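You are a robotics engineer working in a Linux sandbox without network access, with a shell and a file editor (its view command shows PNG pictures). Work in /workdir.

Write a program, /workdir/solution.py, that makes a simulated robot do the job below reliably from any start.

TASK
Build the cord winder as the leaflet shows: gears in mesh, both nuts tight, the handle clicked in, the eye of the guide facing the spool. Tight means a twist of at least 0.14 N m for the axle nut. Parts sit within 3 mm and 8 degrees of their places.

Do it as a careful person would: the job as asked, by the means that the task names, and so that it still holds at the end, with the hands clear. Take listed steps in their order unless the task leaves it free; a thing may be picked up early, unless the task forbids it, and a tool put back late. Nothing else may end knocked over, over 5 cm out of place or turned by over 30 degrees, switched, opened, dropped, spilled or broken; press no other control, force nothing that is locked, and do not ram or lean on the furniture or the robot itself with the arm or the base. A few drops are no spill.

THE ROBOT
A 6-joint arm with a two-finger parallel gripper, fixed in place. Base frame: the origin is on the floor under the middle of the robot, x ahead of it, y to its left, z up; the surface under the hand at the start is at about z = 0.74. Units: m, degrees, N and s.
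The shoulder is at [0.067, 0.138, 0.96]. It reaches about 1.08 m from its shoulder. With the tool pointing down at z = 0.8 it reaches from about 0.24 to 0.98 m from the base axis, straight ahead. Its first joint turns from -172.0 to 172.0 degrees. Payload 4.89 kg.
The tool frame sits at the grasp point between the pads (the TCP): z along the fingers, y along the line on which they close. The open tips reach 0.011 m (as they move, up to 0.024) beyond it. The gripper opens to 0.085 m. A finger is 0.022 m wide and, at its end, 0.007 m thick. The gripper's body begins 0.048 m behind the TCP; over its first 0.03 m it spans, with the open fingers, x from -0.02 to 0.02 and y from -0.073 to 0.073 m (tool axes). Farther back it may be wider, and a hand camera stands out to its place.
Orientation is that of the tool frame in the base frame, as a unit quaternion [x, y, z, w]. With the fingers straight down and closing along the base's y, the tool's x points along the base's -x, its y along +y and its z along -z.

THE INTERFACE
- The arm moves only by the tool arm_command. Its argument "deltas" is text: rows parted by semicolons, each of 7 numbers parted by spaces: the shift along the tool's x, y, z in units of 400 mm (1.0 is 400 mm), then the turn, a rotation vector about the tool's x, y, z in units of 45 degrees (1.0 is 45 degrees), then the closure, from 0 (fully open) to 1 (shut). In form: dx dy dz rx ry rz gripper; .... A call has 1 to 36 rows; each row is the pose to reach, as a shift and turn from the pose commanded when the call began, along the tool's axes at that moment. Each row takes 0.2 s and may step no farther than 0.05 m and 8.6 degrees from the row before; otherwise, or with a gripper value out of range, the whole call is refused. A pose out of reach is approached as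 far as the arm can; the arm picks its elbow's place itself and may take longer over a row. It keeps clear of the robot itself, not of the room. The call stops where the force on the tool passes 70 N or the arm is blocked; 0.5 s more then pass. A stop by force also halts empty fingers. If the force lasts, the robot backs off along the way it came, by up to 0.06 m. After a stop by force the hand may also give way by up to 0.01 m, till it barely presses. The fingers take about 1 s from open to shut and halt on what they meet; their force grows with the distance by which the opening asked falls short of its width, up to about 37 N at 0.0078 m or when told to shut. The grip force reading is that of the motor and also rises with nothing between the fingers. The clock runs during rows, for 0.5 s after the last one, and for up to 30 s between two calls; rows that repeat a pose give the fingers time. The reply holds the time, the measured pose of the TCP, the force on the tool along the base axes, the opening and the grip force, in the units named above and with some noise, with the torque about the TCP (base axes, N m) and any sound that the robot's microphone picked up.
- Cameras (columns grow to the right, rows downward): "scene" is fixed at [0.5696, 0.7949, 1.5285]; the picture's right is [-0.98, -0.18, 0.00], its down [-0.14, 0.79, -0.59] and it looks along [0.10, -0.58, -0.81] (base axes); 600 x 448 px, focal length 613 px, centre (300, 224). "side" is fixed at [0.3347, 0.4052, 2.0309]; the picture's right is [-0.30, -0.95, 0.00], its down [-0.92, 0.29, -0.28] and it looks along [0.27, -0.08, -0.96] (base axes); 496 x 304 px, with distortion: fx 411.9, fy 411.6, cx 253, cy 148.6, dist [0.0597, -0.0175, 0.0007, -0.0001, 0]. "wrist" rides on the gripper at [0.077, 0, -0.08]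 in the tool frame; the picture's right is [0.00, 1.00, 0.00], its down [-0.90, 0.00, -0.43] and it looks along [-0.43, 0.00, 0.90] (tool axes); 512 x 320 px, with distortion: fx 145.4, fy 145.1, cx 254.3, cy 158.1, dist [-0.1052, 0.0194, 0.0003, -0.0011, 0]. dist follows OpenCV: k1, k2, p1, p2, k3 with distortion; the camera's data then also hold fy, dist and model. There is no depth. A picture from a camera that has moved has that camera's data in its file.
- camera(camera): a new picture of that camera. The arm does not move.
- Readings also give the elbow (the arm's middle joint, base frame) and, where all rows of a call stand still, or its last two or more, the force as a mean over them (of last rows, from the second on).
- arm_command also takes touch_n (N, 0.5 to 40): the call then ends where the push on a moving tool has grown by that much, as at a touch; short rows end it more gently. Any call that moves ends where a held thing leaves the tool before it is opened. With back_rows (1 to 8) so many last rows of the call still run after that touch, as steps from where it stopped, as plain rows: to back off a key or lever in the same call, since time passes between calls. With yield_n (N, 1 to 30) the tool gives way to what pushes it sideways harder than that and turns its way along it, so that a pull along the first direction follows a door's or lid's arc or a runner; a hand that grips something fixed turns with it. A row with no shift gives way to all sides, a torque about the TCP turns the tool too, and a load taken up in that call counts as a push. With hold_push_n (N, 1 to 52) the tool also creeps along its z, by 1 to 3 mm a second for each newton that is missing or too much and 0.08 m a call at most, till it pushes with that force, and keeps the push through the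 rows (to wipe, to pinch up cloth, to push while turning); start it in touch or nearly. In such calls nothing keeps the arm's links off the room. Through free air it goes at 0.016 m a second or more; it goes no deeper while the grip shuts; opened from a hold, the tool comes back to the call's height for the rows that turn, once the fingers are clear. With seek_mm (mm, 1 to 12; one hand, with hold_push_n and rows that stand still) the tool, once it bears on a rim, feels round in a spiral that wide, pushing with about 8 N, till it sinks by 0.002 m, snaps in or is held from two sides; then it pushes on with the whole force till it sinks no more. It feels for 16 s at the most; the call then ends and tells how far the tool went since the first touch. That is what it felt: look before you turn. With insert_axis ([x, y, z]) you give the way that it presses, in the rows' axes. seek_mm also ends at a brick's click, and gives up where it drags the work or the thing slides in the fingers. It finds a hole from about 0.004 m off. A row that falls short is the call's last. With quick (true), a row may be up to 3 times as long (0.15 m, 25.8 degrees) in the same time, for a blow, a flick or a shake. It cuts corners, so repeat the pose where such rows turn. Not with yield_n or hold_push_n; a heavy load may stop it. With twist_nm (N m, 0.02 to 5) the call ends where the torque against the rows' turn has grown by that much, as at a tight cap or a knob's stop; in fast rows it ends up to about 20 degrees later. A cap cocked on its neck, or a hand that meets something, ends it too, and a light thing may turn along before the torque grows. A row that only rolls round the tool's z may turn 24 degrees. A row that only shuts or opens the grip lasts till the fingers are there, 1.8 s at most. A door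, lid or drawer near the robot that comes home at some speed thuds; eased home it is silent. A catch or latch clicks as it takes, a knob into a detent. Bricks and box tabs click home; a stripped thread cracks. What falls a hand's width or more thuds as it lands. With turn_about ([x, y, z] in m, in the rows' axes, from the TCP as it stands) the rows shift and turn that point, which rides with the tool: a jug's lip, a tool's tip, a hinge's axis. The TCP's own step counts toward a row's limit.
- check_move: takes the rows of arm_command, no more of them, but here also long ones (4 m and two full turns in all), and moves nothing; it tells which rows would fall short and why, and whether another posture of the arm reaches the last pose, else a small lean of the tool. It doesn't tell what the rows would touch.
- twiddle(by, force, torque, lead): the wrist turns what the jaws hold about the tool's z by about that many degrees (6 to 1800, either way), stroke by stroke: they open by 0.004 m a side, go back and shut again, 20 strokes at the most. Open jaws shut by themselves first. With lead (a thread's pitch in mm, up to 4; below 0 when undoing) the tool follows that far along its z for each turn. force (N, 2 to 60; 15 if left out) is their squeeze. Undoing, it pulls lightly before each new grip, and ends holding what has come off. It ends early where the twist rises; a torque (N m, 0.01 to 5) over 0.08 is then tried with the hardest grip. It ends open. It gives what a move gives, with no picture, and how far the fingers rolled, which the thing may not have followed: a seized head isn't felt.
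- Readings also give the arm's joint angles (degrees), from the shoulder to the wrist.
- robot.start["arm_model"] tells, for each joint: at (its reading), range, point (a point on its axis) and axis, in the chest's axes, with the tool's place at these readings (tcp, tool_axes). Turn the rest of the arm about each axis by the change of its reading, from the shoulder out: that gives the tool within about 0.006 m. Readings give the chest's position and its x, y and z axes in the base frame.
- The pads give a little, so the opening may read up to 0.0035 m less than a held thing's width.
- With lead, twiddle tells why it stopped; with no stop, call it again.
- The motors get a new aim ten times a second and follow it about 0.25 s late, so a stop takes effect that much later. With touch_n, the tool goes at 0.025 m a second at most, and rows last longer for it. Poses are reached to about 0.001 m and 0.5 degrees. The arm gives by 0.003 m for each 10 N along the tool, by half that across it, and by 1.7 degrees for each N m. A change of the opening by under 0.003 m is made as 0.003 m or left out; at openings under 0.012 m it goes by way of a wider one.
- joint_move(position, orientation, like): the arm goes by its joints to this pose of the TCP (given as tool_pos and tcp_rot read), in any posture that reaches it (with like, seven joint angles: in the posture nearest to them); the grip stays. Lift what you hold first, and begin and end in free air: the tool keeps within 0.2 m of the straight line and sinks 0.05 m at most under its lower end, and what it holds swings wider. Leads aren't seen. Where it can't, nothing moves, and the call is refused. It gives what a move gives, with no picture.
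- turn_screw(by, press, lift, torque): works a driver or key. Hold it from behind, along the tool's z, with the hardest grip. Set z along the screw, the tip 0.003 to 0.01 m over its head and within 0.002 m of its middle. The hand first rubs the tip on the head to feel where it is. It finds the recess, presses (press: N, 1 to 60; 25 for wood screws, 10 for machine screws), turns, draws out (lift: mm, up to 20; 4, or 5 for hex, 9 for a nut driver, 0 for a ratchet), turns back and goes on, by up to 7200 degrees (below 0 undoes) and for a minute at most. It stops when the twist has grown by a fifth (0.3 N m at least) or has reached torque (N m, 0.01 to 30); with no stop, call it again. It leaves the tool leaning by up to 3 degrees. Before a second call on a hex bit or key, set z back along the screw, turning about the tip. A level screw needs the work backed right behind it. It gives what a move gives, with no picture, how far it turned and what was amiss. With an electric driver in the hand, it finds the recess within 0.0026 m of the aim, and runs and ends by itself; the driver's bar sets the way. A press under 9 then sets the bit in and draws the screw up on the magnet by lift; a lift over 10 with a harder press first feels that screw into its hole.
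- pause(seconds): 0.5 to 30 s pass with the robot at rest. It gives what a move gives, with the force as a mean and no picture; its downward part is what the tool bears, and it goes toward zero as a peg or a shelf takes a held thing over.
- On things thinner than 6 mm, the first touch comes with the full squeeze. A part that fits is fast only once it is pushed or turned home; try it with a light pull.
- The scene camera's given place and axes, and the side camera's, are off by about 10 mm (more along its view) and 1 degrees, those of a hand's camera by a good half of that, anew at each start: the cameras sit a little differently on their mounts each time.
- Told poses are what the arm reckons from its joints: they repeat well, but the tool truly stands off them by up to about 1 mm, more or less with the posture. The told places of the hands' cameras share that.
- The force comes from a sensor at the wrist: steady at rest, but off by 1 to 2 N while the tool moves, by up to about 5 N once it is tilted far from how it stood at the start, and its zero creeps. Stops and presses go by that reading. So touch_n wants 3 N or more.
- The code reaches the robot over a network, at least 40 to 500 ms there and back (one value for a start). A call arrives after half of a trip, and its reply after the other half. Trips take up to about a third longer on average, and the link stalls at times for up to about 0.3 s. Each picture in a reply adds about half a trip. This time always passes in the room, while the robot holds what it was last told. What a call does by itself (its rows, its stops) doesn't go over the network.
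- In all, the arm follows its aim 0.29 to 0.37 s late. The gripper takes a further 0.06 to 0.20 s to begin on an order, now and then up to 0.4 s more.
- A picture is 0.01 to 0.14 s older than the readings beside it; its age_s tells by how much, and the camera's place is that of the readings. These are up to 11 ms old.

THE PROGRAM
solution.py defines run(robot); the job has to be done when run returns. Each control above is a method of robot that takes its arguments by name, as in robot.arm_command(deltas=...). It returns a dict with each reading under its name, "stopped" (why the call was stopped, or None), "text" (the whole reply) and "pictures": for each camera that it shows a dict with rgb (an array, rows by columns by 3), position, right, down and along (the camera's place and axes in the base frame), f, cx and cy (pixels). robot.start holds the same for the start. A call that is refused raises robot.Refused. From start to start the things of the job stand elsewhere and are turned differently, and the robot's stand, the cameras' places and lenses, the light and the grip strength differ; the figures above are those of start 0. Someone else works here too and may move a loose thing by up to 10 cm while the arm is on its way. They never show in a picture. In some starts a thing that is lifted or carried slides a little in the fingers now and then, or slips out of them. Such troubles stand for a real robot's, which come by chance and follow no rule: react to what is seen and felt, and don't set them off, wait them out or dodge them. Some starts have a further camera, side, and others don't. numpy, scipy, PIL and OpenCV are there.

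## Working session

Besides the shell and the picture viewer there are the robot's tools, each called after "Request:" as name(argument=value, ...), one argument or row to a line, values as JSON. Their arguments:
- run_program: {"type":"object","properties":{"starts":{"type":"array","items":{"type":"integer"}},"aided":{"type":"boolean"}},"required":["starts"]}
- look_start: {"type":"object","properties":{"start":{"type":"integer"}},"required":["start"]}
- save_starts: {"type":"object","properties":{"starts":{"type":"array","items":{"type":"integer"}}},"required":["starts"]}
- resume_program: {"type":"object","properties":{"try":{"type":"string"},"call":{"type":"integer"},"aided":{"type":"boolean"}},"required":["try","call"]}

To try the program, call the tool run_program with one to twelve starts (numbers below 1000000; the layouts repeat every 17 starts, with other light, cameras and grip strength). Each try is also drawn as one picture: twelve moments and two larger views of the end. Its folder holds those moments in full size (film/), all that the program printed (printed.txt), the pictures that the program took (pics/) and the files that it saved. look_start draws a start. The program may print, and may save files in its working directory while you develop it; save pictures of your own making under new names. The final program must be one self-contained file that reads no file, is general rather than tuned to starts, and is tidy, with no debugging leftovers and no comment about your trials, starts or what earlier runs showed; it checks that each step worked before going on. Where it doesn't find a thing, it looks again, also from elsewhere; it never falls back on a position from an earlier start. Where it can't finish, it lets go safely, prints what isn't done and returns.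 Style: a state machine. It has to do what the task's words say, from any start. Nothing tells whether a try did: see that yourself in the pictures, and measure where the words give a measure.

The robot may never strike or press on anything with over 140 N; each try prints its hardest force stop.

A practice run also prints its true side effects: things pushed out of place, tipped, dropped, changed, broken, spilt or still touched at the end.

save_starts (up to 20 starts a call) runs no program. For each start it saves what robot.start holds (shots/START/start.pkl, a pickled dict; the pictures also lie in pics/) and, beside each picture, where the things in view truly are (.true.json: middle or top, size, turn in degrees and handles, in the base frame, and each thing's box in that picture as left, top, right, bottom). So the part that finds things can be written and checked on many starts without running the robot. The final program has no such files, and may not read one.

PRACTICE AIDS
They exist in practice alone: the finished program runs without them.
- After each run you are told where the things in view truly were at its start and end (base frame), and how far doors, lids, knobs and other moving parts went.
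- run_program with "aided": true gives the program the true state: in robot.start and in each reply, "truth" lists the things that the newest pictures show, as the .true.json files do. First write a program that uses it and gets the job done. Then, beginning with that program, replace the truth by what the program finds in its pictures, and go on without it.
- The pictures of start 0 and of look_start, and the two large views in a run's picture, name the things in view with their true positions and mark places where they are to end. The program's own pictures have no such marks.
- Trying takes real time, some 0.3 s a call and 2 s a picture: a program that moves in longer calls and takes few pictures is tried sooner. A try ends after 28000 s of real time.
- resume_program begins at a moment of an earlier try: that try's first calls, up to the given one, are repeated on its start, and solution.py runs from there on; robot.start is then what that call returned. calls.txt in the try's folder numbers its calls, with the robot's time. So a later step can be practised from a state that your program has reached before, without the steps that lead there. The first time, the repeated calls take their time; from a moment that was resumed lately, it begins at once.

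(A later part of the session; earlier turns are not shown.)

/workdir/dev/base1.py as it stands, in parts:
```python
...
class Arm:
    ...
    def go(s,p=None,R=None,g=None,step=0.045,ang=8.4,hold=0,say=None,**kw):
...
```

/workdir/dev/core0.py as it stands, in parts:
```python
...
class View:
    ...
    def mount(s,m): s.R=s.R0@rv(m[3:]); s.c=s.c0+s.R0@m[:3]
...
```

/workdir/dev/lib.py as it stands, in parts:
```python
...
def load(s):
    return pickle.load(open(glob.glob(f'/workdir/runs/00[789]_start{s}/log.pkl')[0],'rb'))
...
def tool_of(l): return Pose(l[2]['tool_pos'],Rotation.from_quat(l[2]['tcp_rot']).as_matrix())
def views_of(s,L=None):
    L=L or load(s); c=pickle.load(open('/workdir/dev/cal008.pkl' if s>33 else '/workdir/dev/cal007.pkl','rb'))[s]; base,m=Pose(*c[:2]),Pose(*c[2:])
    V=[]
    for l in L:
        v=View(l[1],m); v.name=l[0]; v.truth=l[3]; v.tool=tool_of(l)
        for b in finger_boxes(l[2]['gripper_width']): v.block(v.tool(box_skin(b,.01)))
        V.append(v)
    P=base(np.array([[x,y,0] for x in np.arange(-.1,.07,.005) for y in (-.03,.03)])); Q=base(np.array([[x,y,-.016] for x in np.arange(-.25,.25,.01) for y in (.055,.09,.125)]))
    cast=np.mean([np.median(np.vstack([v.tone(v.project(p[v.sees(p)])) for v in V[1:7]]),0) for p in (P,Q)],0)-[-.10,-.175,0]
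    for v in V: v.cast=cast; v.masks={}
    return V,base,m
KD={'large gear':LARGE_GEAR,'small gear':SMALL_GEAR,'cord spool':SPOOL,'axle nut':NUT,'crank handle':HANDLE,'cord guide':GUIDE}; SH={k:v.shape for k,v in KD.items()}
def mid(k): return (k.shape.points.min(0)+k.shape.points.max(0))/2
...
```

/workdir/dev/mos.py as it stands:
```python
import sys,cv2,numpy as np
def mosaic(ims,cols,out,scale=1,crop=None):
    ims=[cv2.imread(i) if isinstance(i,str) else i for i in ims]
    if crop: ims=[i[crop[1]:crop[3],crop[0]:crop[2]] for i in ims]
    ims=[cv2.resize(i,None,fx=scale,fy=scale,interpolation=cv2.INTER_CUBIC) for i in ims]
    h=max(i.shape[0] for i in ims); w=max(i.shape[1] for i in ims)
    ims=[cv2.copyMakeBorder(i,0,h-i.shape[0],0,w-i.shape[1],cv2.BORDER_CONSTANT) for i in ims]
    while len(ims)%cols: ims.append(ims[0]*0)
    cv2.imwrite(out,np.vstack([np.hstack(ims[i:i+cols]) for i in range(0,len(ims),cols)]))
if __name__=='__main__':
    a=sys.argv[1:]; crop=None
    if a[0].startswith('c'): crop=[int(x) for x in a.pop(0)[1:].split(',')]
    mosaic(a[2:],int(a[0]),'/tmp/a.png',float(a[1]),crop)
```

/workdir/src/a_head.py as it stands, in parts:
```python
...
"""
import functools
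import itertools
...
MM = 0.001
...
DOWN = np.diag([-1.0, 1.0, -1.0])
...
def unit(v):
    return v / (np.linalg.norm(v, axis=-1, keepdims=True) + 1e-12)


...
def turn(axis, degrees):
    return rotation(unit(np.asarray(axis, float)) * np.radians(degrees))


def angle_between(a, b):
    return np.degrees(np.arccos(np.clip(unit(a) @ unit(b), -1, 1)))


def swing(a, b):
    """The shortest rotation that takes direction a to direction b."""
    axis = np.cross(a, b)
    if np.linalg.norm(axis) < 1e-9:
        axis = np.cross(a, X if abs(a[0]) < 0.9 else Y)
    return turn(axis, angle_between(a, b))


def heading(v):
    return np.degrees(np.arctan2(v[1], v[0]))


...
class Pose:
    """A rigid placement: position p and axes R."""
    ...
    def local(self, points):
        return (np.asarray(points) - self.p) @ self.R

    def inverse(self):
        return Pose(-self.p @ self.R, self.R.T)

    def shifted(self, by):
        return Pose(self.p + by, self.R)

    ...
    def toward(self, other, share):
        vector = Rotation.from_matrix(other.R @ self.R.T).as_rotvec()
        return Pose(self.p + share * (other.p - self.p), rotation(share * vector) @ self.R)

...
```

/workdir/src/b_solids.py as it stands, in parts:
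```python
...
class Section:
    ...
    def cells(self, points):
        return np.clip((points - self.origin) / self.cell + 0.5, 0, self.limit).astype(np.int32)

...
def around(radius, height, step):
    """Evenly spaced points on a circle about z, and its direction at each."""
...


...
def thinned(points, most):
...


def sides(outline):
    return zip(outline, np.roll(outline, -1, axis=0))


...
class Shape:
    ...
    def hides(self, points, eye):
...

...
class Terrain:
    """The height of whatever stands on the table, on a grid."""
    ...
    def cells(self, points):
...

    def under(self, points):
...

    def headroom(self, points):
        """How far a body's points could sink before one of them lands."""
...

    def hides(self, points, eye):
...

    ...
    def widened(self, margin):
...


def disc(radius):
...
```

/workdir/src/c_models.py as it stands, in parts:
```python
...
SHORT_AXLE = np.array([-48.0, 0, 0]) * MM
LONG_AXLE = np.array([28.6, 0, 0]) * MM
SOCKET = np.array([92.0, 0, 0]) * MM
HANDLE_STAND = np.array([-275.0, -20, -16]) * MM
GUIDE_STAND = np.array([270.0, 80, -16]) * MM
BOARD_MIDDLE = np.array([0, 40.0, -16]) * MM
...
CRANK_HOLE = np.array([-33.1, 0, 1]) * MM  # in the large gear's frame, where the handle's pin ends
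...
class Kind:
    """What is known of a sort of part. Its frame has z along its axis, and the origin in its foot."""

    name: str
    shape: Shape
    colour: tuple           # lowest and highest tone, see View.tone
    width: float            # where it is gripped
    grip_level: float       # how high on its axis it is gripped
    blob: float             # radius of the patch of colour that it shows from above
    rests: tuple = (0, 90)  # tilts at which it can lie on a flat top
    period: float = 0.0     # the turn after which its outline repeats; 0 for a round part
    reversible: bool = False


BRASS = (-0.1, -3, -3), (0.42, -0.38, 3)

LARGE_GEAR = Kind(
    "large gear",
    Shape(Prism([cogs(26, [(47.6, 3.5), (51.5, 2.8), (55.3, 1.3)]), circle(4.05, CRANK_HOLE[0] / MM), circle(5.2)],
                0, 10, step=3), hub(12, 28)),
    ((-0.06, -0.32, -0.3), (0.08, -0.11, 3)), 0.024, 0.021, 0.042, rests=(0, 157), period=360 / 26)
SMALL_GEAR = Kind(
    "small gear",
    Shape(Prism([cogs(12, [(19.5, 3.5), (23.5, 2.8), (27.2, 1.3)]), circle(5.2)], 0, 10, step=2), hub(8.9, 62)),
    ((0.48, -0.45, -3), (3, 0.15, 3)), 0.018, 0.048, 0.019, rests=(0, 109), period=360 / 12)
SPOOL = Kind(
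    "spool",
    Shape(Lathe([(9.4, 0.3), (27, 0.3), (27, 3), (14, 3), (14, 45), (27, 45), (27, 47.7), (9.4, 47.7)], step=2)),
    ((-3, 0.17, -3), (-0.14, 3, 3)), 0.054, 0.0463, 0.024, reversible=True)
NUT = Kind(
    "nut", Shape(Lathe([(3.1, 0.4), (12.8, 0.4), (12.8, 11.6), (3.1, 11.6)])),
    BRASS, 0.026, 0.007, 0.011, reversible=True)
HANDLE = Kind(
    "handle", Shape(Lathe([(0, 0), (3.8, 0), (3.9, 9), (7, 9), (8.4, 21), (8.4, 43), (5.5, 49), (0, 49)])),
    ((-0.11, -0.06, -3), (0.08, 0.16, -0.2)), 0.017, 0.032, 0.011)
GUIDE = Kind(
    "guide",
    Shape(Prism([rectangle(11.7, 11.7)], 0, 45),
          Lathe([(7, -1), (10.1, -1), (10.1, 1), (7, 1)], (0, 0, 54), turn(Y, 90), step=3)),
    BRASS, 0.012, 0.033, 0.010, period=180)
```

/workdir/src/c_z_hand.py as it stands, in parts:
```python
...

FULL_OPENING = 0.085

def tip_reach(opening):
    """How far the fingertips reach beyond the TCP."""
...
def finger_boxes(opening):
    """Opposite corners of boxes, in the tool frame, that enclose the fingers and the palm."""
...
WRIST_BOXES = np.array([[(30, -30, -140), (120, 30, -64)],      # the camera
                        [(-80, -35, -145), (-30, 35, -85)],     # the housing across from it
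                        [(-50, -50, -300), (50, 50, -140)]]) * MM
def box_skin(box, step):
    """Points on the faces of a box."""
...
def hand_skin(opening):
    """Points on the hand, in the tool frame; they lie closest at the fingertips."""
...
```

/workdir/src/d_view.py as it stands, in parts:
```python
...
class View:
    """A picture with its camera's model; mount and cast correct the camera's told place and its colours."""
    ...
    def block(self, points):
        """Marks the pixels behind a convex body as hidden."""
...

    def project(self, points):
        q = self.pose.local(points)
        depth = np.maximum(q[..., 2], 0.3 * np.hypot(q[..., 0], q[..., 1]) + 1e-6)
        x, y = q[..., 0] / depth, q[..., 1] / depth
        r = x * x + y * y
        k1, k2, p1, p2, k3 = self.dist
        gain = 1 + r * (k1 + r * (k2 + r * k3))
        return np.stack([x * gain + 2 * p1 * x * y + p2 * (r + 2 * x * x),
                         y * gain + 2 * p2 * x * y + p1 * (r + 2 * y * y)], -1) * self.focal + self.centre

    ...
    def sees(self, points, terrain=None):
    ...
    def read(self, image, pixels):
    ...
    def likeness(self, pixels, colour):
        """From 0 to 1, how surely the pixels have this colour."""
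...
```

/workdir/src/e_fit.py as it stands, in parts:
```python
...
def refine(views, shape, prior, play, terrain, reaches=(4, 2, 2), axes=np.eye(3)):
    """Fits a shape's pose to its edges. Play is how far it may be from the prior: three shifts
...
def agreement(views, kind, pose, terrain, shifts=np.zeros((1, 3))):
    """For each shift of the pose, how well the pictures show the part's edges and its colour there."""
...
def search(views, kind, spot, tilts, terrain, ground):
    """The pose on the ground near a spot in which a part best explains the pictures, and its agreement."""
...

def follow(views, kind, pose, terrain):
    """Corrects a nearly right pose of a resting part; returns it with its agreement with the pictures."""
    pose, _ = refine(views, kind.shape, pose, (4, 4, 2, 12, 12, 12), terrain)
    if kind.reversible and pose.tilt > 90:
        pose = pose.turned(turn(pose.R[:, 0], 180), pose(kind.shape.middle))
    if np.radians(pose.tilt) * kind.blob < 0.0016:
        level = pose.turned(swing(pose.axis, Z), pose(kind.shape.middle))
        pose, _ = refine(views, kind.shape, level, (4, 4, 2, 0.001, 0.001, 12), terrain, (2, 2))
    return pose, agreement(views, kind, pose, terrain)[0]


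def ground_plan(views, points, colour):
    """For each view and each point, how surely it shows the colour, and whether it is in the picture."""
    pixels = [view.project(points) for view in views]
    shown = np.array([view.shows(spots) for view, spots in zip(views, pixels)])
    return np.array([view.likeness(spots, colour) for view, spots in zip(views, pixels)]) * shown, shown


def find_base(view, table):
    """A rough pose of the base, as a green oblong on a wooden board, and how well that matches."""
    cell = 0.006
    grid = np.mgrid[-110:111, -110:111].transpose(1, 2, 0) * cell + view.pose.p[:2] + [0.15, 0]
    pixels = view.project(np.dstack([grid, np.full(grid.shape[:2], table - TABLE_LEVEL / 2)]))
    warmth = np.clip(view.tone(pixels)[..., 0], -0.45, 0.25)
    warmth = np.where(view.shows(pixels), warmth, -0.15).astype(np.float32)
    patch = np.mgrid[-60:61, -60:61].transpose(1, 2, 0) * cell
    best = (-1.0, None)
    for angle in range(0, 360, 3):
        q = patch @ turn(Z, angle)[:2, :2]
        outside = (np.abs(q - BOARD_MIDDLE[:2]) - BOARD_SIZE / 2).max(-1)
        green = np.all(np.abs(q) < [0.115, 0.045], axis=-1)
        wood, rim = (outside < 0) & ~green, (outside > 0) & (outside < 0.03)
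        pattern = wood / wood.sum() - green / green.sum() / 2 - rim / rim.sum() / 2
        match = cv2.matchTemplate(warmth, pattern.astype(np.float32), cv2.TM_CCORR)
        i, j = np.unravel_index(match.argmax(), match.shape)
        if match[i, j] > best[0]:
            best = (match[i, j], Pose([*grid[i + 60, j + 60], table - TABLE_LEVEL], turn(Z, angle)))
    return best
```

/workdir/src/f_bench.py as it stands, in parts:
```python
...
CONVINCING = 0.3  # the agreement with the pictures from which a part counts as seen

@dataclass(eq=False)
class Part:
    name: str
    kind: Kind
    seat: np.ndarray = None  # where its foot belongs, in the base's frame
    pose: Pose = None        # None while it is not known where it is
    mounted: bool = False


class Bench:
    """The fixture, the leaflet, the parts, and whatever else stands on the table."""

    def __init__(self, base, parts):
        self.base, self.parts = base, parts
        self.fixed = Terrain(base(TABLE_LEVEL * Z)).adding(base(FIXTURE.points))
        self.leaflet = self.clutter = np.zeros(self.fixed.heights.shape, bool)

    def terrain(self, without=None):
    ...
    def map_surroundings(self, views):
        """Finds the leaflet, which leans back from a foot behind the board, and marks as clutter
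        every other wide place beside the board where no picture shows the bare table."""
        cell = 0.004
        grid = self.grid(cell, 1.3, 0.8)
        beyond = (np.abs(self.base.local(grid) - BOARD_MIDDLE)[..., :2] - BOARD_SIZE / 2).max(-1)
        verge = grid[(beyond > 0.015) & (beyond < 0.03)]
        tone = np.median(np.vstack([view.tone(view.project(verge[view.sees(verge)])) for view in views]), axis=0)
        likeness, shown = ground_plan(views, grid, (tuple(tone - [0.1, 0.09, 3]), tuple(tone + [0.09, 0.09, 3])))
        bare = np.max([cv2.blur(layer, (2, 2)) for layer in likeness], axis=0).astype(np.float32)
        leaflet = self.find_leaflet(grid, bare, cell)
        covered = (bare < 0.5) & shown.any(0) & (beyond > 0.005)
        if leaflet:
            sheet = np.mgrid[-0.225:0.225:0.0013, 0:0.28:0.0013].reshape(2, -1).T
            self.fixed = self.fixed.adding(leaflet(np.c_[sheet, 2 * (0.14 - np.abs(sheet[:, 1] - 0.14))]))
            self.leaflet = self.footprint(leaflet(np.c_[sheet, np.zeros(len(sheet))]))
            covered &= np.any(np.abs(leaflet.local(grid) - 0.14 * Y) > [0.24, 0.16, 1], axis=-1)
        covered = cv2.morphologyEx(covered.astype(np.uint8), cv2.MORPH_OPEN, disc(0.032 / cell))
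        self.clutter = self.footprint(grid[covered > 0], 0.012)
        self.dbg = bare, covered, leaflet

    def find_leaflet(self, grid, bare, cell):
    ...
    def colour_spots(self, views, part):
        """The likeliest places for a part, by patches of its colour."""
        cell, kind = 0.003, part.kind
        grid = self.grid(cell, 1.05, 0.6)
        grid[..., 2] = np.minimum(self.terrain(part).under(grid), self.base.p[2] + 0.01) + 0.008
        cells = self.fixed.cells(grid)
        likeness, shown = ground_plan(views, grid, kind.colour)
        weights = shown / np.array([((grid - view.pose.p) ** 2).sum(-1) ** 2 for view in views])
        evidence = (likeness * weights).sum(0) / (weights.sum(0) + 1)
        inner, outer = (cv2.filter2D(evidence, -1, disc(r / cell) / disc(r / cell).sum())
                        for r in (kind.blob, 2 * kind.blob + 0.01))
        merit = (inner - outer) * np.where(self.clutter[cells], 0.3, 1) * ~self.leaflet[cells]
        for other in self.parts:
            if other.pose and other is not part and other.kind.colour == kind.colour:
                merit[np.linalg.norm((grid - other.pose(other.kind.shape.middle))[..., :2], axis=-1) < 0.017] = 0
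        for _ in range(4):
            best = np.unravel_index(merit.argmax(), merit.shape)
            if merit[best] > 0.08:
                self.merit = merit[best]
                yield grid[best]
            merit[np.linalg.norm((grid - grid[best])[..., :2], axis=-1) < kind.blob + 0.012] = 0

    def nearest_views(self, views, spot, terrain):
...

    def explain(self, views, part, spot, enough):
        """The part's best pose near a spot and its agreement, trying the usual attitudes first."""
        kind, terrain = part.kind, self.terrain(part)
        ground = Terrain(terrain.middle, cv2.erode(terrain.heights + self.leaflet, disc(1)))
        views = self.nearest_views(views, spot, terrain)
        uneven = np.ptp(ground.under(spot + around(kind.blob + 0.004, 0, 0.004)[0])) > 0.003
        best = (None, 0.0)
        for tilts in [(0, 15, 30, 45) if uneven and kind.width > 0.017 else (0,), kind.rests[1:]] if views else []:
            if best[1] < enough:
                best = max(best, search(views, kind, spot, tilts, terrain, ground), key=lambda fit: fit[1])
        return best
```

View /tmp/a.png

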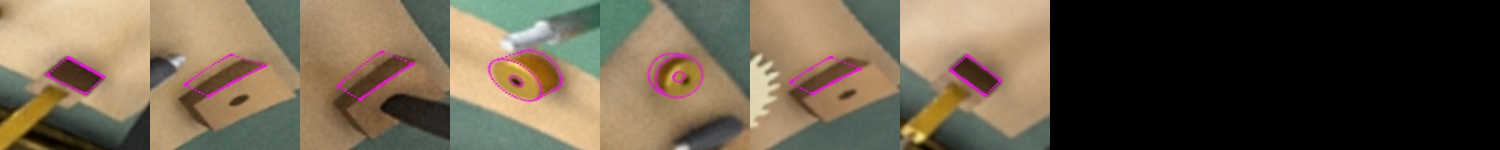

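```bash
cd /workdir/dev; cat > v1.py <<'E'
from lib import *
for s in range(34,44):
    L=load(s); T=[tool_of(l) for l in L]; C=[View(l[1]).told for l in L]
    A=np.vstack([np.c_[np.eye(3),t.R] for t in T]); y=np.concatenate([c.p-t.p for c,t in zip(C,T)])
    x=np.linalg.lstsq(A[:27],y[:27],rcond=None)[0]; r=(A@x-y).reshape(-1,3)*1e3
    rv=np.array([Rotation.from_matrix(t.R.T@c.R@(T[2].R.T@C[2].R).T).as_rotvec(degrees=True) for c,t in zip(C,T)])
    print(s,x*1e3,r[:9].std(0),abs(r[9:]).max(0),rv.std(0))
print(L[3][2]['text']); print({k:v for k,v in L[3][2].items() if k not in('text','truth')})
E
python3 v1.py; grep -h -i 'sound\|heard' ../runs/*/out.txt ../runs/*/printed.txt | cut -c1-250 | head
```

```text
34 [ -0.03  -0.29   0.7   77.23   0.15 -79.54] [0.17 0.36 0.13] [0.29 0.49 0.47] [0.08 0.05 0.1 ]
35 [  0.03   0.53   0.22  77.01  -0.01 -79.94] [0.1  0.11 0.17] [0.7  0.42 0.89] [0.07 0.06 0.05]
36 [  0.15  -0.59   0.44  76.83   0.18 -79.93] [0.18 0.21 0.13] [0.45 0.52 0.43] [0.07 0.08 0.06]
37 [ -0.05  -0.5    0.51  76.67  -0.11 -79.87] [0.15 0.16 0.14] [0.37 0.48 0.59] [0.08 0.04 0.04]
38 [  0.14   0.52   0.38  76.91  -0.03 -79.96] [0.13 0.07 0.2 ] [0.35 0.27 0.44] [0.08 0.07 0.05]
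39 [ -0.09  -0.39   0.45  77.1    0.15 -79.76] [0.22 0.25 0.24] [0.4  0.37 0.49] [0.08 0.07 0.08]
40 [  0.34  -0.23   0.29  76.99  -0.05 -80.04] [0.16 0.12 0.15] [0.49 0.17 0.42] [0.05 0.05 0.05]
41 [  0.31   0.15  -0.23  76.91   0.02 -80.41] [0.19 0.15 0.21] [0.62 0.4  0.48] [0.08 0.05 0.05]
42 [ -0.26  -0.37   0.39  76.86  -0.05 -80.07] [0.11 0.22 0.22] [0.34 0.52 0.3 ] [0.08 0.04 0.06]
43 [ -0.42   0.24   0.5   76.79  -0.06 -79.79] [0.17 0.17 0.17] [0.31 0.44 0.43] [0.04 0.05 0.04]
time: 8.5
tool_pos: [0.7969, -0.0001, 0.9251]
tcp_rot: [0.0, 1.0, 0.0, -0.001]
force: [0.2, 0.8, 0.6]
torque: [-0.13, 0.04, 0.01]
gripper_width: 0.0853
finger_force: 0.0
joint angles: [-10.5, 37.0, 0.0, 72.7, 109.6, 90.0, -10.5]
elbow: [0.3132, -0.04, 1.2989]
joints allow a turn about the tool's z of: [180.0, -160.0]
chest position: [0.0001, -0.0002, 0.96]
chest axes: [[1.0, -0.0001, 0.0], [0.0001, 1.0, 0.0], [0.0, 0.0, 1.0]]
{'stopped': None, 'time': 8.5, 'tool_pos': [0.7969, -0.0001, 0.9251], 'tcp_rot': [0.0, 1.0, 0.0, -0.001], 'force': [0.2, 0.8, 0.6], 'torque': [-0.13, 0.04, 0.01], 'gripper_width': 0.0853, 'finger_force': 0.0, 'joint angles': [-10.5, 37.0, 0.0, 72.7, 109.6, 90.0, -10.5], 'elbow': [0.3132, -0.04, 1.2989], "joints allow a turn about the tool's z of": [180.0, -160.0], 'chest position': [0.0001, -0.0002, 0.96], 'chest axes': [[1.0, -0.0001, 0.0], [0.0001, 1.0, 0.0], [0.0, 0.0, 1.0]], 'pictures': {}}
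```

```bash
cd /workdir; python3 - <<'E'
s=open('src/c_models.py').read()
s=s.replace('''    reversible: bool = False
''','''    reversible: bool = False
    twins: tuple = ()       # other poses with nearly the same outline
    mark: tuple = None      # a point and its colour, which tell those poses apart
''')
s=s.replace("0.024, 0.021, 0.042, rests=(0, 157), period=360 / 26)","""0.024, 0.021, 0.042, rests=(0,), period=360 / 26,
    twins=tuple(Pose(R=turn(Z, k * 360 / 26)) for k in range(1, 26)), mark=(CRANK_HOLE + 0.009 * Z, SHADE))""")
s=s.replace("0.017, 0.032, 0.011)","""0.017, 0.032, 0.011,
    twins=(Pose(0.058 * Z, turn(X, 180)),), mark=(0.004 * Z, STEEL))""")
s=s.replace("BRASS = (-0.1, -3, -3), (0.42, -0.38, 3)\n","BRASS = (-0.1, -3, -3), (0.42, -0.38, 3)\nSTEEL = (-0.11, -0.07, -0.5), (0.07, 0.16, 3)\nSHADE = (-3, -3, -4), (3, 3, -0.15)\n")
open('src/c_models.py','w').write(s)

s=open('src/e_fit.py').read()
i=s.index('def follow'); j=s.index('def ground_plan')
s=s[:i]+'''def follow(views, kind, pose, terrain):
    """Corrects a nearly right pose of a resting part; returns it with its agreement with the pictures."""

    def merit(twin):
        marks = [view.likeness(view.project(twin(kind.mark[0])), kind.mark[1]) for view in views]
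        return agreement(views, kind, twin, terrain)[0] + 0.1 * np.mean(marks) - abs(twin.tilt - pose.tilt) // 45

    pose, _ = refine(views, kind.shape, pose, (4, 4, 2, 12, 12, 12), terrain, (4, 2))
    if kind.twins:
        pose = max([pose] + [pose @ twin for twin in kind.twins], key=merit)
    if kind.reversible and pose.tilt > 90:
        pose = kind.reversed(pose)
    upright = np.radians(pose.tilt) * kind.blob < 0.0016
    if upright:
        pose = pose.turned(swing(pose.axis, Z), pose(kind.shape.middle))
    lean = 0.001 if upright else 12
    pose, _ = refine(views, kind.shape, pose, (4, 4, 2, lean, lean, 12), terrain, (2, 2))
    return pose, agreement(views, kind, pose, terrain)[0]


'''+s[j:]
s=s.replace('''def find_base(''','''def colour_cast(views, base):
    """How the camera's tones differ from the usual ones, judged by the green base and the wooden board."""
    green = [(x, y, 0) for x in np.arange(-0.1, 0.07, 0.005) for y in (-0.03, 0.03)]
    wood = [(x, y, BOARD_MIDDLE[2]) for x in np.arange(-0.25, 0.25, 0.01) for y in (0.055, 0.09, 0.125)]
    return (usual_tone(views, base(green)) + usual_tone(views, base(wood))) / 2 - [-0.10, -0.175, 0]


def usual_tone(views, points):
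    return np.median(np.vstack([view.tone(view.project(points[view.sees(points)])) for view in views]), axis=0)


def find_base(''')
open('src/e_fit.py','w').write(s)

s=open('src/c_models.py').read()
s=s.replace('''tell those poses apart
''','''tell those poses apart

    @property
    def height(self):
        return self.shape.points[:, 2].max()

    def reversed(self, pose):
        return pose.turned(turn(pose.R[:, 0], 180), pose(self.shape.middle))
''')
open('src/c_models.py','w').write(s)

s=open('src/f_bench.py').read()
s=s.replace('''        verge = grid[(beyond > 0.015) & (beyond < 0.03)]
        tone = np.median(np.vstack([view.tone(view.project(verge[view.sees(verge)])) for view in views]), axis=0)
''','''        tone = usual_tone(views, grid[(beyond > 0.015) & (beyond < 0.03)])
''').replace("        self.dbg = bare, covered, leaflet\n","").replace("                self.merit = merit[best]\n","")
i=s.index('@dataclass(eq=False)'); j=s.index('class Bench')
s=s[:i]+'''@dataclass(eq=False)
class Part:
    """One part, and how far the work on it has come."""

    name: str
    kind: Kind
    seat: np.ndarray         # where its foot belongs, in the base's frame
    entry: float             # how far above the seat its foot meets the axle or the hole
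    stand: np.ndarray = None  # where the board has a holder for it
    pose: Pose = None        # None while it is not known where it is
    fastened: bool = False
    done: bool = False


'''+s[j:]
i=s.index('    def explain')
s=s[:i]+'''    def explain(self, views, part, spot, guess=None):
        """The part's best pose near a spot and its agreement, trying the likeliest attitudes first."""
        kind, terrain = part.kind, self.terrain(part)
        views = self.nearest_views(views, spot, terrain)
        if len(views) < 2:
            return None, 0.0
        if part.stand is not None and np.linalg.norm((self.base(part.stand) - spot)[:2]) < 0.01:
            fit = follow(views, kind, self.base @ Pose(part.stand, turn(Z, 90)), terrain)
            if fit[1] > CONVINCING:
                return fit
        ground = Terrain(terrain.middle, cv2.erode(terrain.heights + self.leaflet, disc(1)))
        uneven = np.ptp(ground.under(spot + around(kind.blob + 0.008, 0, 0.004)[0])) > 0.003
        tilts = kind.rests + ((15, 30, 45) if kind.width > kind.height / 4 else (70, 110)) * int(uneven)
        fits = [search(views, kind, spot, tilts, terrain, ground)]
        return max(fits + ([follow(views, kind, guess, terrain)] if guess else []), key=lambda fit: fit[1])

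    def find(self, views, part, avoid=()):
        """Where the pictures show a loose part: where it was, in its holder, or wherever its colour is."""
        if part.pose:
            terrain = self.terrain(part)
            near = self.nearest_views(views, part.pose(part.kind.shape.middle), terrain)
            pose, score = follow(near, part.kind, part.pose, terrain) if len(near) > 1 else (None, 0.0)
            if score > 1.4 * CONVINCING:
                return pose
        holder = [] if part.stand is None else [self.base(part.stand + part.kind.shape.middle)]
        best = (None, CONVINCING)
        for spot in itertools.chain(holder, self.colour_spots(views, part)):
            pose, score = self.explain(views, part, spot)
            doubts = sum(np.linalg.norm((spot - place)[:2]) < 0.025 for place in avoid)
            score *= 0.7 ** (doubts + self.clutter[self.fixed.cells(spot)])
            best = max(best, (pose, score), key=lambda fit: fit[1])
            if best[1] > (1.3 if part.kind.blob > 0.015 else 2) * CONVINCING:
                break
        return best[0]

    def has_moved(self, views, part):
        """Whether pictures that show the part's place show something else there."""
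        terrain = self.terrain(part)
        near = self.nearest_views(views, part.pose(part.kind.shape.middle), terrain)
        return bool(near) and agreement(near, part.kind, part.pose, terrain)[0] < CONVINCING / 3

    def free_spots(self, without):
        """Level places with room all round, the nearest to the base first."""
        terrain, cell = self.terrain(without), 0.004
        grid = self.grid(cell, 0.7, 0.5)
        grid[..., 2] = terrain.under(grid)
        level = cv2.morphologyEx(grid[..., 2], cv2.MORPH_GRADIENT, disc(1)) < 0.002
        room = cv2.distanceTransform(np.uint8(level & ~self.clutter[terrain.cells(grid)]), cv2.DIST_L2, 5) * cell
        merit = 10 * np.minimum(room, 0.06) - np.linalg.norm(grid - self.base.p, axis=-1)
        for _ in range(4):
            spot = grid[np.unravel_index(merit.argmax(), merit.shape)]
            merit[np.linalg.norm(grid - spot, axis=-1) < 0.06] = -1
            yield spot


'''
open('src/f_bench.py','w').write(s)
E
cat > src/g_arm.py <<'E'
# ---------------------------------------------------------------- the arm

MAX_ROLL = 160
MAX_TILT = 56


class Dropped(Exception):
    """The held part has left the fingers."""


class Stuck(Exception):
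    """The job cannot go on."""


def wrist_axes(p, pointing):
    """The tool's axes at this place and direction when the last joint is at zero."""
    sideways = turn(Z, heading(p - 0.242 * pointing) - 11) @ Y
    x = unit(np.cross(sideways, pointing))
    return np.column_stack([x, np.cross(pointing, x), pointing])


def tool_pose(p, pointing, roll):
    return Pose(p, wrist_axes(p, pointing) @ turn(Z, roll))


def roll_of(pose):
    """About the angle of the last joint at a pose of the tool."""
    return heading(pose.R[:, 0] @ wrist_axes(pose.p, pose.axis))


def between(start, end, count):
    """Poses on the straight way to the end, turning so that the last joint stays in its range."""
    first, last = roll_of(start), roll_of(end)
    return [tool_pose(start.p + share * (end.p - start.p), unit(start.axis + share * (end.axis - start.axis)),
                      first + share * (last - first)) for share in np.arange(1, count + 1) / count]


class Arm:
    """Moves the tool to poses in the base frame, and keeps track of the commanded pose."""

    def __init__(self, robot):
        self.robot, self.offset, self.opening = robot, np.zeros(3), FULL_OPENING
        self.reply = robot.pause(seconds=0.5)
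        self.pose = self.measured

    @property
    def measured(self):
        return Pose(self.reply["tool_pos"] + self.offset, Rotation.from_quat(self.reply["tcp_rot"]).as_matrix())

    @property
    def width(self):
        return self.reply["gripper_width"]

    def send(self, poses, **options):
        """One call of arm_command. Returns why it stopped early, or None."""
        start, rows = self.pose, []
        for pose in poses:
            step = start.inverse() @ pose
            row = (*step.p / 0.4, *Rotation.from_matrix(step.R).as_rotvec(degrees=True) / 45,
                   1 - self.opening / FULL_OPENING)
            rows.append(" ".join(f"{value:.6f}" for value in row))
        self.reply = self.robot.arm_command(deltas="; ".join(rows), **options)
        stopped = self.reply["stopped"]
        if stopped and "as was asked" in stopped:
            way = unit(poses[-1].p - ([start] + poses)[-2].p)
            self.pose = poses[-1].shifted(way * (way @ (self.measured.p - poses[-1].p)))
        else:
            self.pose = poses[-1].toward(self.measured, 1 if stopped or "hold_push_n" in options else 0.15)
        if np.any(np.greater(self.pose.gap(self.measured), (0.0013, 0.8))):
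            self.pose = self.measured
        if stopped and "left the tool" in stopped:
            raise Dropped
        return stopped

    def move(self, target, stride=0.04, **options):
        """Goes straight to a pose. Returns why it stopped early, or None."""
        probe = [self.pose] + between(self.pose, target, 8)
        distance, angle = 8 * np.max([a.gap(b) for a, b in zip(probe, probe[1:])], axis=0)
        poses = between(self.pose, target, int(max(distance / stride, angle / 8)) + 1)
        for first in range(0, len(poses), 36):
            stopped = self.send(poses[first:first + 36], **options)
            if stopped:
                return stopped
        return None

    def feel(self, target, force=5):
        """Goes slowly toward a pose until something is touched. Returns whether it was."""
        return bool(self.move(target, stride=0.004, touch_n=force))

    def grip(self, opening):
        self.opening = min(opening, FULL_OPENING)
        self.send([self.pose])

    def push(self, force, rows=6, **options):
        """Presses straight down for a moment, then takes the load off."""
        self.send([self.pose] * rows, hold_push_n=force, insert_axis=(-Z @ self.pose.R).tolist(), **options)
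        report = self.reply
        self.move(self.pose.shifted(0.0003 * max(report["force"][2], 0) * Z), stride=0.004)
        return report

    def screw(self, torque):
        """Turns a nut on by a few turns. Returns whether the torque was reached."""
        self.reply = self.robot.twiddle(by=1000, lead=1.0, torque=torque)
        self.pose, self.opening = self.measured, min(self.width, FULL_OPENING)
        return "rose to the torque" in (self.reply["stopped"] or "")


E
cat > src/h_plan.py <<'E'
# ---------------------------------------------------------------- planning

@dataclass
class Grasp:
    tool: Pose      # the tool in the part's frame
    width: float    # of the part between the pads
    opening: float  # of the fingers on the way in and out


class Room:
    """Judges how much room the hand has among the things on the table."""

    def __init__(self, bench, without=None):
        self.terrain = bench.terrain(without)
        self.margins = [(self.terrain.widened(margin * MM), cost) for margin, cost in
                        ((10, 0.0), (6, 0.3), (4, 0.8), (2, 2.0), (0, 5.0))]
        table, wide = self.terrain.middle, self.margins[0][0].heights
        self.clutter = Terrain(table, np.float32(bench.clutter * (table[2] + 0.11)))
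        self.airspace = Terrain(table, np.maximum(wide, self.clutter.heights))

    def cost(self, tool, *openings):
        """0 where the hand has plenty of room, more where it is tight, infinite where it cannot go."""
        if abs(roll_of(tool)) > MAX_ROLL or angle_between(tool.axis, -Z) > MAX_TILT:
            return np.inf
        points = tool(np.vstack([hand_skin(opening) for opening in openings]))
        cost = np.inf
        for terrain, price in reversed(self.margins):
            if terrain.headroom(points) < 0.001:
                break
            cost = price
        return cost + 60 * max(-self.clutter.headroom(points), 0) + abs(roll_of(tool)) / 1000

    def cruising_level(self, start, end, load):
        """The height of the TCP at which the hand and its load pass over everything on the way."""
        distance, angle = start.gap(end)
        floor = self.terrain.middle[2] + (0.075 if np.linalg.norm((end.p - start.p)[:2]) > 0.08 else 0)
        levels = [start.p[2], end.p[2]]
        for pose in [start] + between(start, end, int(distance / 0.015 + angle / 6) + 12):
            points = pose(load)
            levels.append(pose.p[2] + 0.008 - min(self.airspace.headroom(points), points[:, 2].min() - floor))
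        return max(levels)

    def viewpoints(self, spot, top, present):
        """Two poses of the tool from which the camera sees a spot closely and from different sides."""
        options = []
        for roll, height, aside in itertools.product(range(-140, 141, 35), (0.035, 0.06, 0.09, 0.13, 0.2),
                                                     (0.015, -0.02, 0.05)):
            tool = tool_pose(np.r_[spot[:2], top + height], -Z, roll) @ Pose(-aside * X)
            hidden = self.terrain.hides(spot + around(0.014, 0.004, 0.008)[0], tool(CAMERA_PLACE)).mean()
            cost = 3 * self.cost(tool.shifted(-0.008 * Z), FULL_OPENING) + 6 * hidden + 20 * height
            options.append((cost + 12 * abs(aside - 0.015) + abs(roll - roll_of(present)) / 400, roll, tool))
        pairs = [(a, b) for a, b in itertools.combinations(options, 2) if 70 <= abs(a[1] - b[1]) <= 140]
        best = min(pairs, key=lambda pair: pair[0][0] + pair[1][0])
        return [tool for cost, roll, tool in sorted(best, key=lambda o: abs(o[1] - roll_of(present))) if cost < np.inf]


@functools.lru_cache(maxsize=None)
def holds(kind):
    """Ways to have a part between the pads without touching it elsewhere, each with a cost."""
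    pitches = [sign * pitch for pitch in (15, 25, 35, 40, 45, 50, 55, 70, 90, 110) for sign in (-1, 1)]
    ways = [(turn(Y, pitch) @ DOWN, kind.width, kind.grip_level, 1 + abs(pitch) / 40) for pitch in pitches]
    ways += [(DOWN, kind.width, kind.grip_level, 0)]
    ways += [(turn(X, side), kind.height, kind.height / 2, 4) for side in (-90, 90) if kind.height > 0.04]
    found = []
    for (R, width, level, cost), depth, side in itertools.product(ways, (11, 8, 6, 4.5, 3.5), (0, -1, 1)):
        contact = np.array([side * (11 - depth) * MM, 0, tip_reach(width) - depth * MM])
        tool = Pose(level * Z - R @ contact, R)
        boxes = np.sort(np.vstack([finger_boxes(width + 0.0015), WRIST_BOXES]), axis=1) + [[0, 0, 0], [0, 0, 0.002]]
        for spin in (0, 90) if kind.period == 180 else (0,):
            points = tool.turned(turn(Z, spin), np.zeros(3)).local(thinned(kind.shape.points, 3000))[:, None]
            if (depth < 11 or not side) and not np.all((points > boxes[:, 0]) & (points < boxes[:, 1]), -1).any():
                found.append((cost + 12 / depth + abs(side) * (11 - depth) / 12 - spin / 90, spin, tool, width))
    return found


def grasps(kind, pose):
    """Grasps that the arm can reach on a part at this pose, the cheapest first."""
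    slope = heading(Z @ pose.R) if pose.tilt > 1 else 0
    options = []
    for cost, spin, tool, width in holds(kind):
        for angle in (spin, spin + 180) if kind.period == 180 else slope + np.arange(0, 360, 15):
            turned = tool.turned(turn(Z, angle), np.zeros(3))
            _, closing, pointing = Z @ pose.R @ turned.R
            if pointing < -np.cos(np.radians(MAX_TILT)):
                options += [(cost + extra + 2 * abs(closing) + 2 * (1 + pointing), Grasp(turned, width, width + gap))
                            for gap, extra in ((0.012, 0), (0.007, 0.7))]
    return sorted(options, key=lambda option: option[0])


def best_target(room, grasp, targets):
    """Of the (cost, pose) choices for a held part, the cheapest once the hand's room is counted."""
    best = (np.inf, None)
    for cost, target in targets:
        if cost < best[0]:
            cost += room.cost(target @ grasp.tool, grasp.opening)
            best = min(best, (cost, target), key=lambda choice: choice[0])
    return best


def best_grasp(room, kind, pose, targets):
    """The cheapest grasp with which a part can be taken and brought to one of the targets, and its cost."""
    best, at_target = (np.inf, None), {}
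    for cost, grasp in grasps(kind, pose):
        if cost >= best[0]:
            break
        tool = pose @ grasp.tool
        cost += room.cost(tool, grasp.opening, grasp.width)
        if cost < best[0] and room.cost(tool @ Pose(-0.02 * Z), grasp.opening) < np.inf:
            seen_from_tool = grasp.tool.inverse()
            key = tuple(np.r_[seen_from_tool.p, seen_from_tool.R[:, 0 if kind.period else 2]].round(4))
            if key not in at_target:
                at_target[key] = best_target(room, grasp, targets)[0]
            best = min(best, (cost + at_target[key], grasp), key=lambda choice: choice[0])
    return best


E
sed -i 's/^@dataclass$/@dataclass(eq=False)/' src/c_models.py
sed -i 's/^FULL_OPENING = 0.085$/FULL_OPENING = 0.085\nCAMERA_PLACE = np.array([0.077, 0, -0.08])/' src/c_z_hand.py
cat > src/i_job.py <<'E'
# ---------------------------------------------------------------- the job

OVERVIEWS = [(0.6, 0.14, 1.06), (0.5, 0.42, 1.06), (0.55, -0.2, 1.06), (0.38, 0.14, 1.1)]
TABLE_HEIGHT = 0.74
NUT_TORQUE = 0.25
THREAD_LENGTH = 0.0065  # how far above its seat a nut rests before it is turned
MAX_VISITS = 12         # how often one part may send the machine into the same state


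class Builder:
    """The state machine. Each state is a method that returns the next state, or None at the end."""

    def __init__(self, robot):
        self.robot, self.arm = robot, Arm(robot)
        self.mount, self.cast = Pose(), np.zeros(3)
        self.bench = None
        self.grasp = None  # how the present part is held, while it is
        self.mirages = []  # places where a closer look did not show the present part
        self.parts = [
            Part("large gear", LARGE_GEAR, SHORT_AXLE, 0.0405),
            Part("small gear", SMALL_GEAR, LONG_AXLE, 0.0745),
            Part("spool", SPOOL, LONG_AXLE + 0.010 * Z, 0.0645),
            Part("nut on the short axle", NUT, SHORT_AXLE + 0.0285 * Z, 0.012),
            Part("nut on the long axle", NUT, LONG_AXLE + 0.0625 * Z, 0.012),
            Part("handle", HANDLE, SHORT_AXLE + CRANK_HOLE, 0.009, HANDLE_STAND),
            Part("guide", GUIDE, SOCKET, 0.016, GUIDE_STAND)]

    @property
    def part(self):
        """The part whose turn it is."""
        return next((part for part in self.parts if not part.done), None)

    def run(self):
        state, visits = self.calibrate, collections.Counter()
        try:
            while state:
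                visits[self.part, state] += 1
                if visits[self.part, state] > MAX_VISITS:
                    raise Stuck(f"too many attempts at the {self.part.name}")
                try:
                    state = state()
                except Dropped:
                    state = self.recover
        except (Stuck, self.robot.Refused) as reason:
            print(f"Stopped: {reason}.")
        self.withdraw()
        left = [part.name for part in self.parts if not part.done]
        print("Not done: " + ", ".join(left) + "." if left else "The cord winder is built.")

    # ------------------------------------------------------------ states

    def calibrate(self):
        """Finds the base, calibrates the camera on it, and maps the table."""
        for place in OVERVIEWS:
            self.arm.move(Pose(place, turn(Y, -25) @ DOWN))
            overview = self.photograph()
            match, base = find_base(overview, TABLE_HEIGHT)
            base, _, quality = calibrate([overview], base, Pose(), (8, 4, 2))
            if match > 0.18 and quality > 0.25:
                break
        else:
            raise Stuck("the winder base is nowhere to be seen")
        views = []
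        for tool in survey_poses(base) + calibration_poses(base):
            self.arm.move(tool)
            views.append(self.photograph())
        base, _, _ = calibrate(views[1:2], base, Pose(), (16, 8, 4, 2))
        base, self.mount, quality = calibrate(views, base, Pose(), (16, 8, 4, 2, 2))
        if quality < 0.33:
            return self.calibrate
        self.cast = colour_cast(views, base)
        self.arm.offset = np.mean([view.told.p - view.tool(CAMERA_PLACE) for view in views], axis=0)
        self.arm.pose = self.arm.pose.shifted(self.arm.offset)
        views = [View(view.picture, view.tool, view.opening, self.mount, self.cast) for view in views + [overview]]
        self.bench = Bench(base, self.parts)
        self.bench.map_surroundings(views)
        return self.take_stock(views)

    def survey(self):
        """Looks over the table again for the loose parts, from new places each time."""
        self.surveys += 1
        return self.take_stock(self.look_from(survey_poses(self.bench.base, self.surveys)))

    def locate(self):
        """Measures the present part from close by."""
        part = self.part
        spot = part.pose(part.kind.shape.middle)
        views = self.look_at(part.pose)
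        part.pose, score = self.bench.explain(views, part, spot, part.pose)
        if score < CONVINCING:
            part.pose = None
            self.mirages.append(spot)
            return self.survey
        if np.linalg.norm(part.pose(part.kind.shape.middle) - spot) > 0.012:
            return self.locate
        others = [other for other in self.parts if other.pose and not other.done and other is not part]
        if not self.fresh and any(self.bench.has_moved(views, other) for other in others
                                  if np.linalg.norm(other.pose.p - spot) < 0.18):
            return self.survey
        return self.pick

    def pick(self):
        """Grips the part, if possible so that it can be mounted without another grip."""
        part, kind, arm = self.part, self.part.kind, self.arm
        room, self.fresh = Room(self.bench, part), False
        part.pose, grasp = choose_grasp(room, kind, part.pose, self.targets())
        following = self.insert if grasp else self.set_down
        if not grasp:
            part.pose, grasp = choose_grasp(room, kind, part.pose, self.resting_places())
        if not grasp:
            return self.survey
        tool = part.pose @ grasp.tool
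        self.travel(tool @ Pose(-0.045 * Z))
        seen, score = follow([self.photograph()], kind, part.pose, room.terrain)
        if score < CONVINCING / 2 or np.linalg.norm((seen.p - part.pose.p)[:2]) > 0.004:
            return self.locate
        arm.grip(grasp.opening)
        if not arm.feel(tool) or arm.pose.gap(tool)[0] < 0.0025:
            arm.grip(0)
            if -0.004 < arm.width - grasp.width < 0.002:
                self.grasp = Grasp(grasp.tool @ Pose(tool.local(arm.measured.p) * [1, 0, 1]), grasp.width, grasp.opening)
                arm.move(arm.pose.shifted(0.02 * Z), stride=0.008)
                return following
            arm.grip(grasp.opening)
        arm.move(tool @ Pose(-0.045 * Z))
        return self.locate

    def set_down(self):
        """Lays the held part where it can be gripped better."""
        part, room = self.part, Room(self.bench, self.part)
        places = [(cost + room.cost(place @ self.grasp.tool, self.grasp.opening), place)
                  for cost, place in self.resting_places()]
        places = [place for cost, place in sorted(places, key=lambda choice: choice[0]) if cost < np.inf]
        handy = (place for place in places[:12] if choose_grasp(room, part.kind, place, self.targets())[1])
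        part.pose = next(handy, places[0] if places else part.pose)
        self.travel((part.pose @ self.grasp.tool).shifted(0.015 * Z))
        self.arm.feel(self.arm.pose.shifted(-0.03 * Z), force=4)
        self.release()
        return self.locate

    def insert(self):
        """Lowers the held part onto its axle or into its hole."""
        part, arm, room = self.part, self.arm, Room(self.bench, self.part)
        seat = self.bench.base(part.seat)[2]
        target = best_target(room, self.grasp, self.targets())[1]
        for _ in range(3 if target else 0):
            hover = target.shifted((seat + part.entry + 0.012 - target.p[2]) * Z)
            self.travel(hover @ self.grasp.tool)
            if not self.measure_grasp(room) or room.cost(target.shifted(0.003 * Z) @ self.grasp.tool,
                                                         self.grasp.width) == np.inf:
                break
            arm.move(hover.shifted(-0.004 * Z) @ self.grasp.tool)
            if self.lower(target) < seat + part.entry - min(0.008, part.entry / 4):
                part.pose = arm.measured @ self.grasp.tool.inverse()
                self.release()
                return self.verify
        return self.set_down

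    def verify(self):
        """Looks whether the part sits in its place."""
        part, kind = self.part, self.part.kind
        seat = self.bench.base(part.seat)
        expected = min((Pose(seat, target.R) for _, target in self.targets()), key=lambda t: t.gap(part.pose or t)[1])
        part.pose = expected.shifted(min(part.entry, 0.012) * Z)
        views, terrain = self.look_at(part.pose), self.bench.terrain(part)
        rises = np.arange(0, part.entry, 0.0015)[:, None] * Z
        rise = rises[agreement(views, kind, expected, terrain, rises).argmax()]
        part.pose, score = follow(views, kind, expected.shifted(rise), terrain)
        miss = part.pose(kind.shape.middle) - expected(kind.shape.middle)
        if score < 0.8 * CONVINCING:
            part.pose = None
            return self.survey
        if np.linalg.norm(miss[:2]) > 0.003 or part.pose.tilt > 10:
            return self.pick
        if miss[2] > 0.0025:
            part.fastened = False
        if kind in (NUT, HANDLE) and not part.fastened:
            return self.tighten if kind is NUT else self.press
        if miss[2] > 0.0025:
            return self.pick
        print(f"The {part.name} is in place.")
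        part.done, self.mirages = True, []
        return self.advance

    def tighten(self):
        """Screws the nut down until it resists with the wanted torque."""
        part, arm, room = self.part, self.arm, Room(self.bench, self.part)
        seat, opening = self.bench.base(part.seat), NUT.width + 0.01
        place = np.r_[seat[:2], max(part.pose.p[2], seat[2]) + tip_reach(NUT.width) + 0.0015]
        tool = min((tool_pose(place, -Z, roll) for roll in range(-90, 91, 30)), key=lambda t: room.cost(t, opening))
        self.travel(tool.shifted(0.025 * Z))
        arm.grip(opening)
        if not arm.feel(tool):
            while not part.fastened and arm.pose.p[2] > seat[2] + tip_reach(NUT.width) - 0.001:
                level = arm.pose.p[2]
                part.fastened = arm.screw(NUT_TORQUE)
                if arm.pose.p[2] > level - 0.001:
                    break
            arm.grip(opening)
        arm.move(arm.pose.shifted(0.03 * Z))
        return self.verify

    def press(self):
        """Presses the handle home with the closed fingertips."""
        part, arm, room = self.part, self.arm, Room(self.bench, self.part)
        place = part.pose(HANDLE.height * Z) + tip_reach(0) * Z
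        tool = min((tool_pose(place, -Z, roll) for roll in range(-90, 91, 30)), key=lambda t: room.cost(t, 0))
        self.travel(tool.shifted(0.02 * Z))
        arm.grip(0)
        if arm.feel(tool.shifted(-0.004 * Z)):
            report = arm.push(50, rows=10)
            part.fastened = "click" in report["text"] or report["force"][2] > 45
        arm.move(tool.shifted(0.03 * Z))
        return self.verify

    def advance(self):
        """Turns to the next part. The handle's seat is measured first, since the gear may have turned."""
        part, gear = self.part, self.parts[0]
        if not part:
            return None
        if part.kind is HANDLE:
            views = self.look_at(gear.pose, gear)
            terrain = self.bench.terrain(gear)
            gear.pose, score = max((follow(views, LARGE_GEAR, gear.pose.turned(turn(Z, spin)), terrain)
                                    for spin in np.arange(3) * LARGE_GEAR.period / 3), key=lambda fit: fit[1])
            if score < CONVINCING:
                return self.advance
            part.seat = np.r_[self.bench.base.local(gear.pose(CRANK_HOLE))[:2], part.seat[2]]
        return self.locate if part.pose else self.survey

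    def recover(self):
        """The part has slipped out of the fingers, perhaps into its place."""
        print(f"The {self.part.name} slipped out of the fingers.")
        above_seat = np.linalg.norm((self.arm.pose.p - self.bench.base(self.part.seat))[:2]) < 0.03
        self.grasp = self.part.pose = None
        self.arm.grip(self.part.kind.width + 0.012)
        self.arm.move(self.arm.pose.shifted(0.06 * Z), stride=0.02)
        return self.verify if above_seat else self.survey

    # ------------------------------------------------------------ looking

    def photograph(self):
        picture = self.robot.camera(camera="wrist")["pictures"]["wrist"]
        return View(picture, self.arm.measured, self.arm.width, self.mount, self.cast)

    def look_from(self, tools):
        views = []
        for tool in tools:
            self.travel(tool, FULL_OPENING)
            views.append(self.photograph())
        return views

    def look_at(self, pose, part=None):
        part = part or self.part
        shape, room = part.kind.shape, Room(self.bench, part)
        tools = room.viewpoints(pose(shape.middle), pose(shape.hull)[:, 2].max(), self.arm.pose)
        if len(tools) < 2:
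            raise Stuck(f"there is no room to look at the {part.name}")
        return self.look_from(tools)

    def take_stock(self, views):
        """Updates all loose parts, the tall ones first since they hide the others."""
        for part in sorted(self.parts, key=lambda part: (part.kind is HANDLE, -part.kind.height)):
            if not part.done:
                part.pose = self.bench.find(views, part, self.mirages if part is self.part else ())
        self.fresh = True
        return self.locate if self.part.pose else self.survey

    def measure_grasp(self, room):
        """Updates where the held part is in the hand, for it may have slid. Returns whether it was seen."""
        kind, view = self.part.kind, self.photograph()
        if self.arm.width < self.grasp.width / 2:
            raise Dropped
        closing = view.tool.R[:, 1]
        held = view.tool @ self.grasp.tool.inverse()
        axes = np.column_stack([np.cross(closing, held.axis), closing, held.axis])
        fits = [refine([view], kind.shape, held.shifted(-slide * MM * Z), (1, 0.2, 4, 0.3, 4, 1.5), room.terrain,
                       axes=axes)[0] for slide in (0, 4, 8)]
        scores = [agreement([view], kind, fit, room.terrain)[0] - 0.02 * k for k, fit in enumerate(fits)]
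        if max(scores) > CONVINCING / 2:
            self.grasp.tool = fits[np.argmax(scores)].inverse() @ view.tool
        return max(scores) > CONVINCING / 2

    # ------------------------------------------------------------ moving

    def targets(self):
        """The (cost, pose) choices for setting the present part into the winder."""
        part, base = self.part, self.bench.base
        spins = np.arange(-180, 180, part.kind.period or 15)
        costs = np.abs(spins) / 10 * (part.kind is LARGE_GEAR)  # the leaflet shows its hole away from the spool
        if part.kind is SMALL_GEAR:
            spins = spins + SMALL_GEAR.period / 2 - heading(self.parts[0].pose.R[:, 0] @ base.R) * 26 / 12
        seat = part.seat + THREAD_LENGTH * Z * (part.kind is NUT)
        return sorted(((cost, base @ Pose(seat, turn(Z, spin))) for cost, spin in zip(costs, spins)),
                      key=lambda choice: choice[0])

    def resting_places(self):
        """The (cost, pose) choices for laying the present part aside, the way up that it was."""
        kind, pose = self.part.kind, self.part.pose
        rest = min(kind.rests, key=lambda tilt: abs(tilt - pose.tilt))
        if rest == 0 and self.part.stand is not None:
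            return [(0, self.bench.base @ Pose(self.part.stand, turn(Z, spin))) for spin in (90, -90)]
        lying = turn(np.cross(Z, pose.axis), rest - pose.tilt) @ pose.R
        depth = (kind.shape.hull @ lying.T)[:, 2].min() - 0.001
        return [(rank, Pose(spot - R @ kind.shape.middle * [1, 1, 0] - depth * Z, R))
                for rank, spot in enumerate(self.bench.free_spots(self.part))
                for R in (turn(Z, spin) @ lying for spin in range(0, 360, 45))]

    def travel(self, target, opening=None):
        """Goes up, over everything on the way, and down to a pose."""
        arm = self.arm
        load = [hand_skin(round(width, 3)) for width in (arm.width, opening or arm.width)]
        if self.grasp:
            load.append(self.grasp.tool.local(self.part.kind.shape.hull))
        level = Room(self.bench, self.part if self.grasp else None).cruising_level(arm.pose, target, np.vstack(load))
        up, over = (pose.shifted((level - pose.p[2]) * Z) for pose in (arm.pose, target))
        stopped = level > arm.pose.p[2] + 0.001 and arm.move(up, stride=0.025)
        arm.opening = opening or arm.opening
        stopped = stopped or arm.move(over) or level > target.p[2] + 1e-6 and arm.move(target, stride=0.025)
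        if stopped:
            raise Stuck(f"the arm was stopped on its way ({stopped})")

    def lower(self, target):
        """Lowers the held part, feeling for the way in if it lands early. Returns the height of its foot."""
        part, arm = self.part, self.arm

        def foot():
            return (arm.measured @ self.grasp.tool.inverse()).p[2]

        def sink():
            arm.feel(arm.pose.shifted((target.p[2] - 0.004 - foot()) * Z))
            return foot() < target.p[2] + 0.0025

        for _ in range(3):
            if sink():
                break
            level = foot()
            if part.kind is SMALL_GEAR and level < target.p[2] + 0.014:
                for spin in (5, -10, 15, -20):  # tooth on tooth
                    arm.move(arm.pose.shifted(0.002 * Z).turned(turn(Z, spin), target.p))
                    if sink():
                        break
            else:
                arm.push(10, rows=3, seek_mm=4)
            if foot() > level - 0.0015:
                break
        if part.kind is HANDLE and foot() < target.p[2] + part.entry - 0.001:
            part.fastened = "click" in arm.push(22)["text"]
        return foot()

    def release(self):
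        opening, self.grasp = self.grasp.opening, None
        self.arm.grip(opening)
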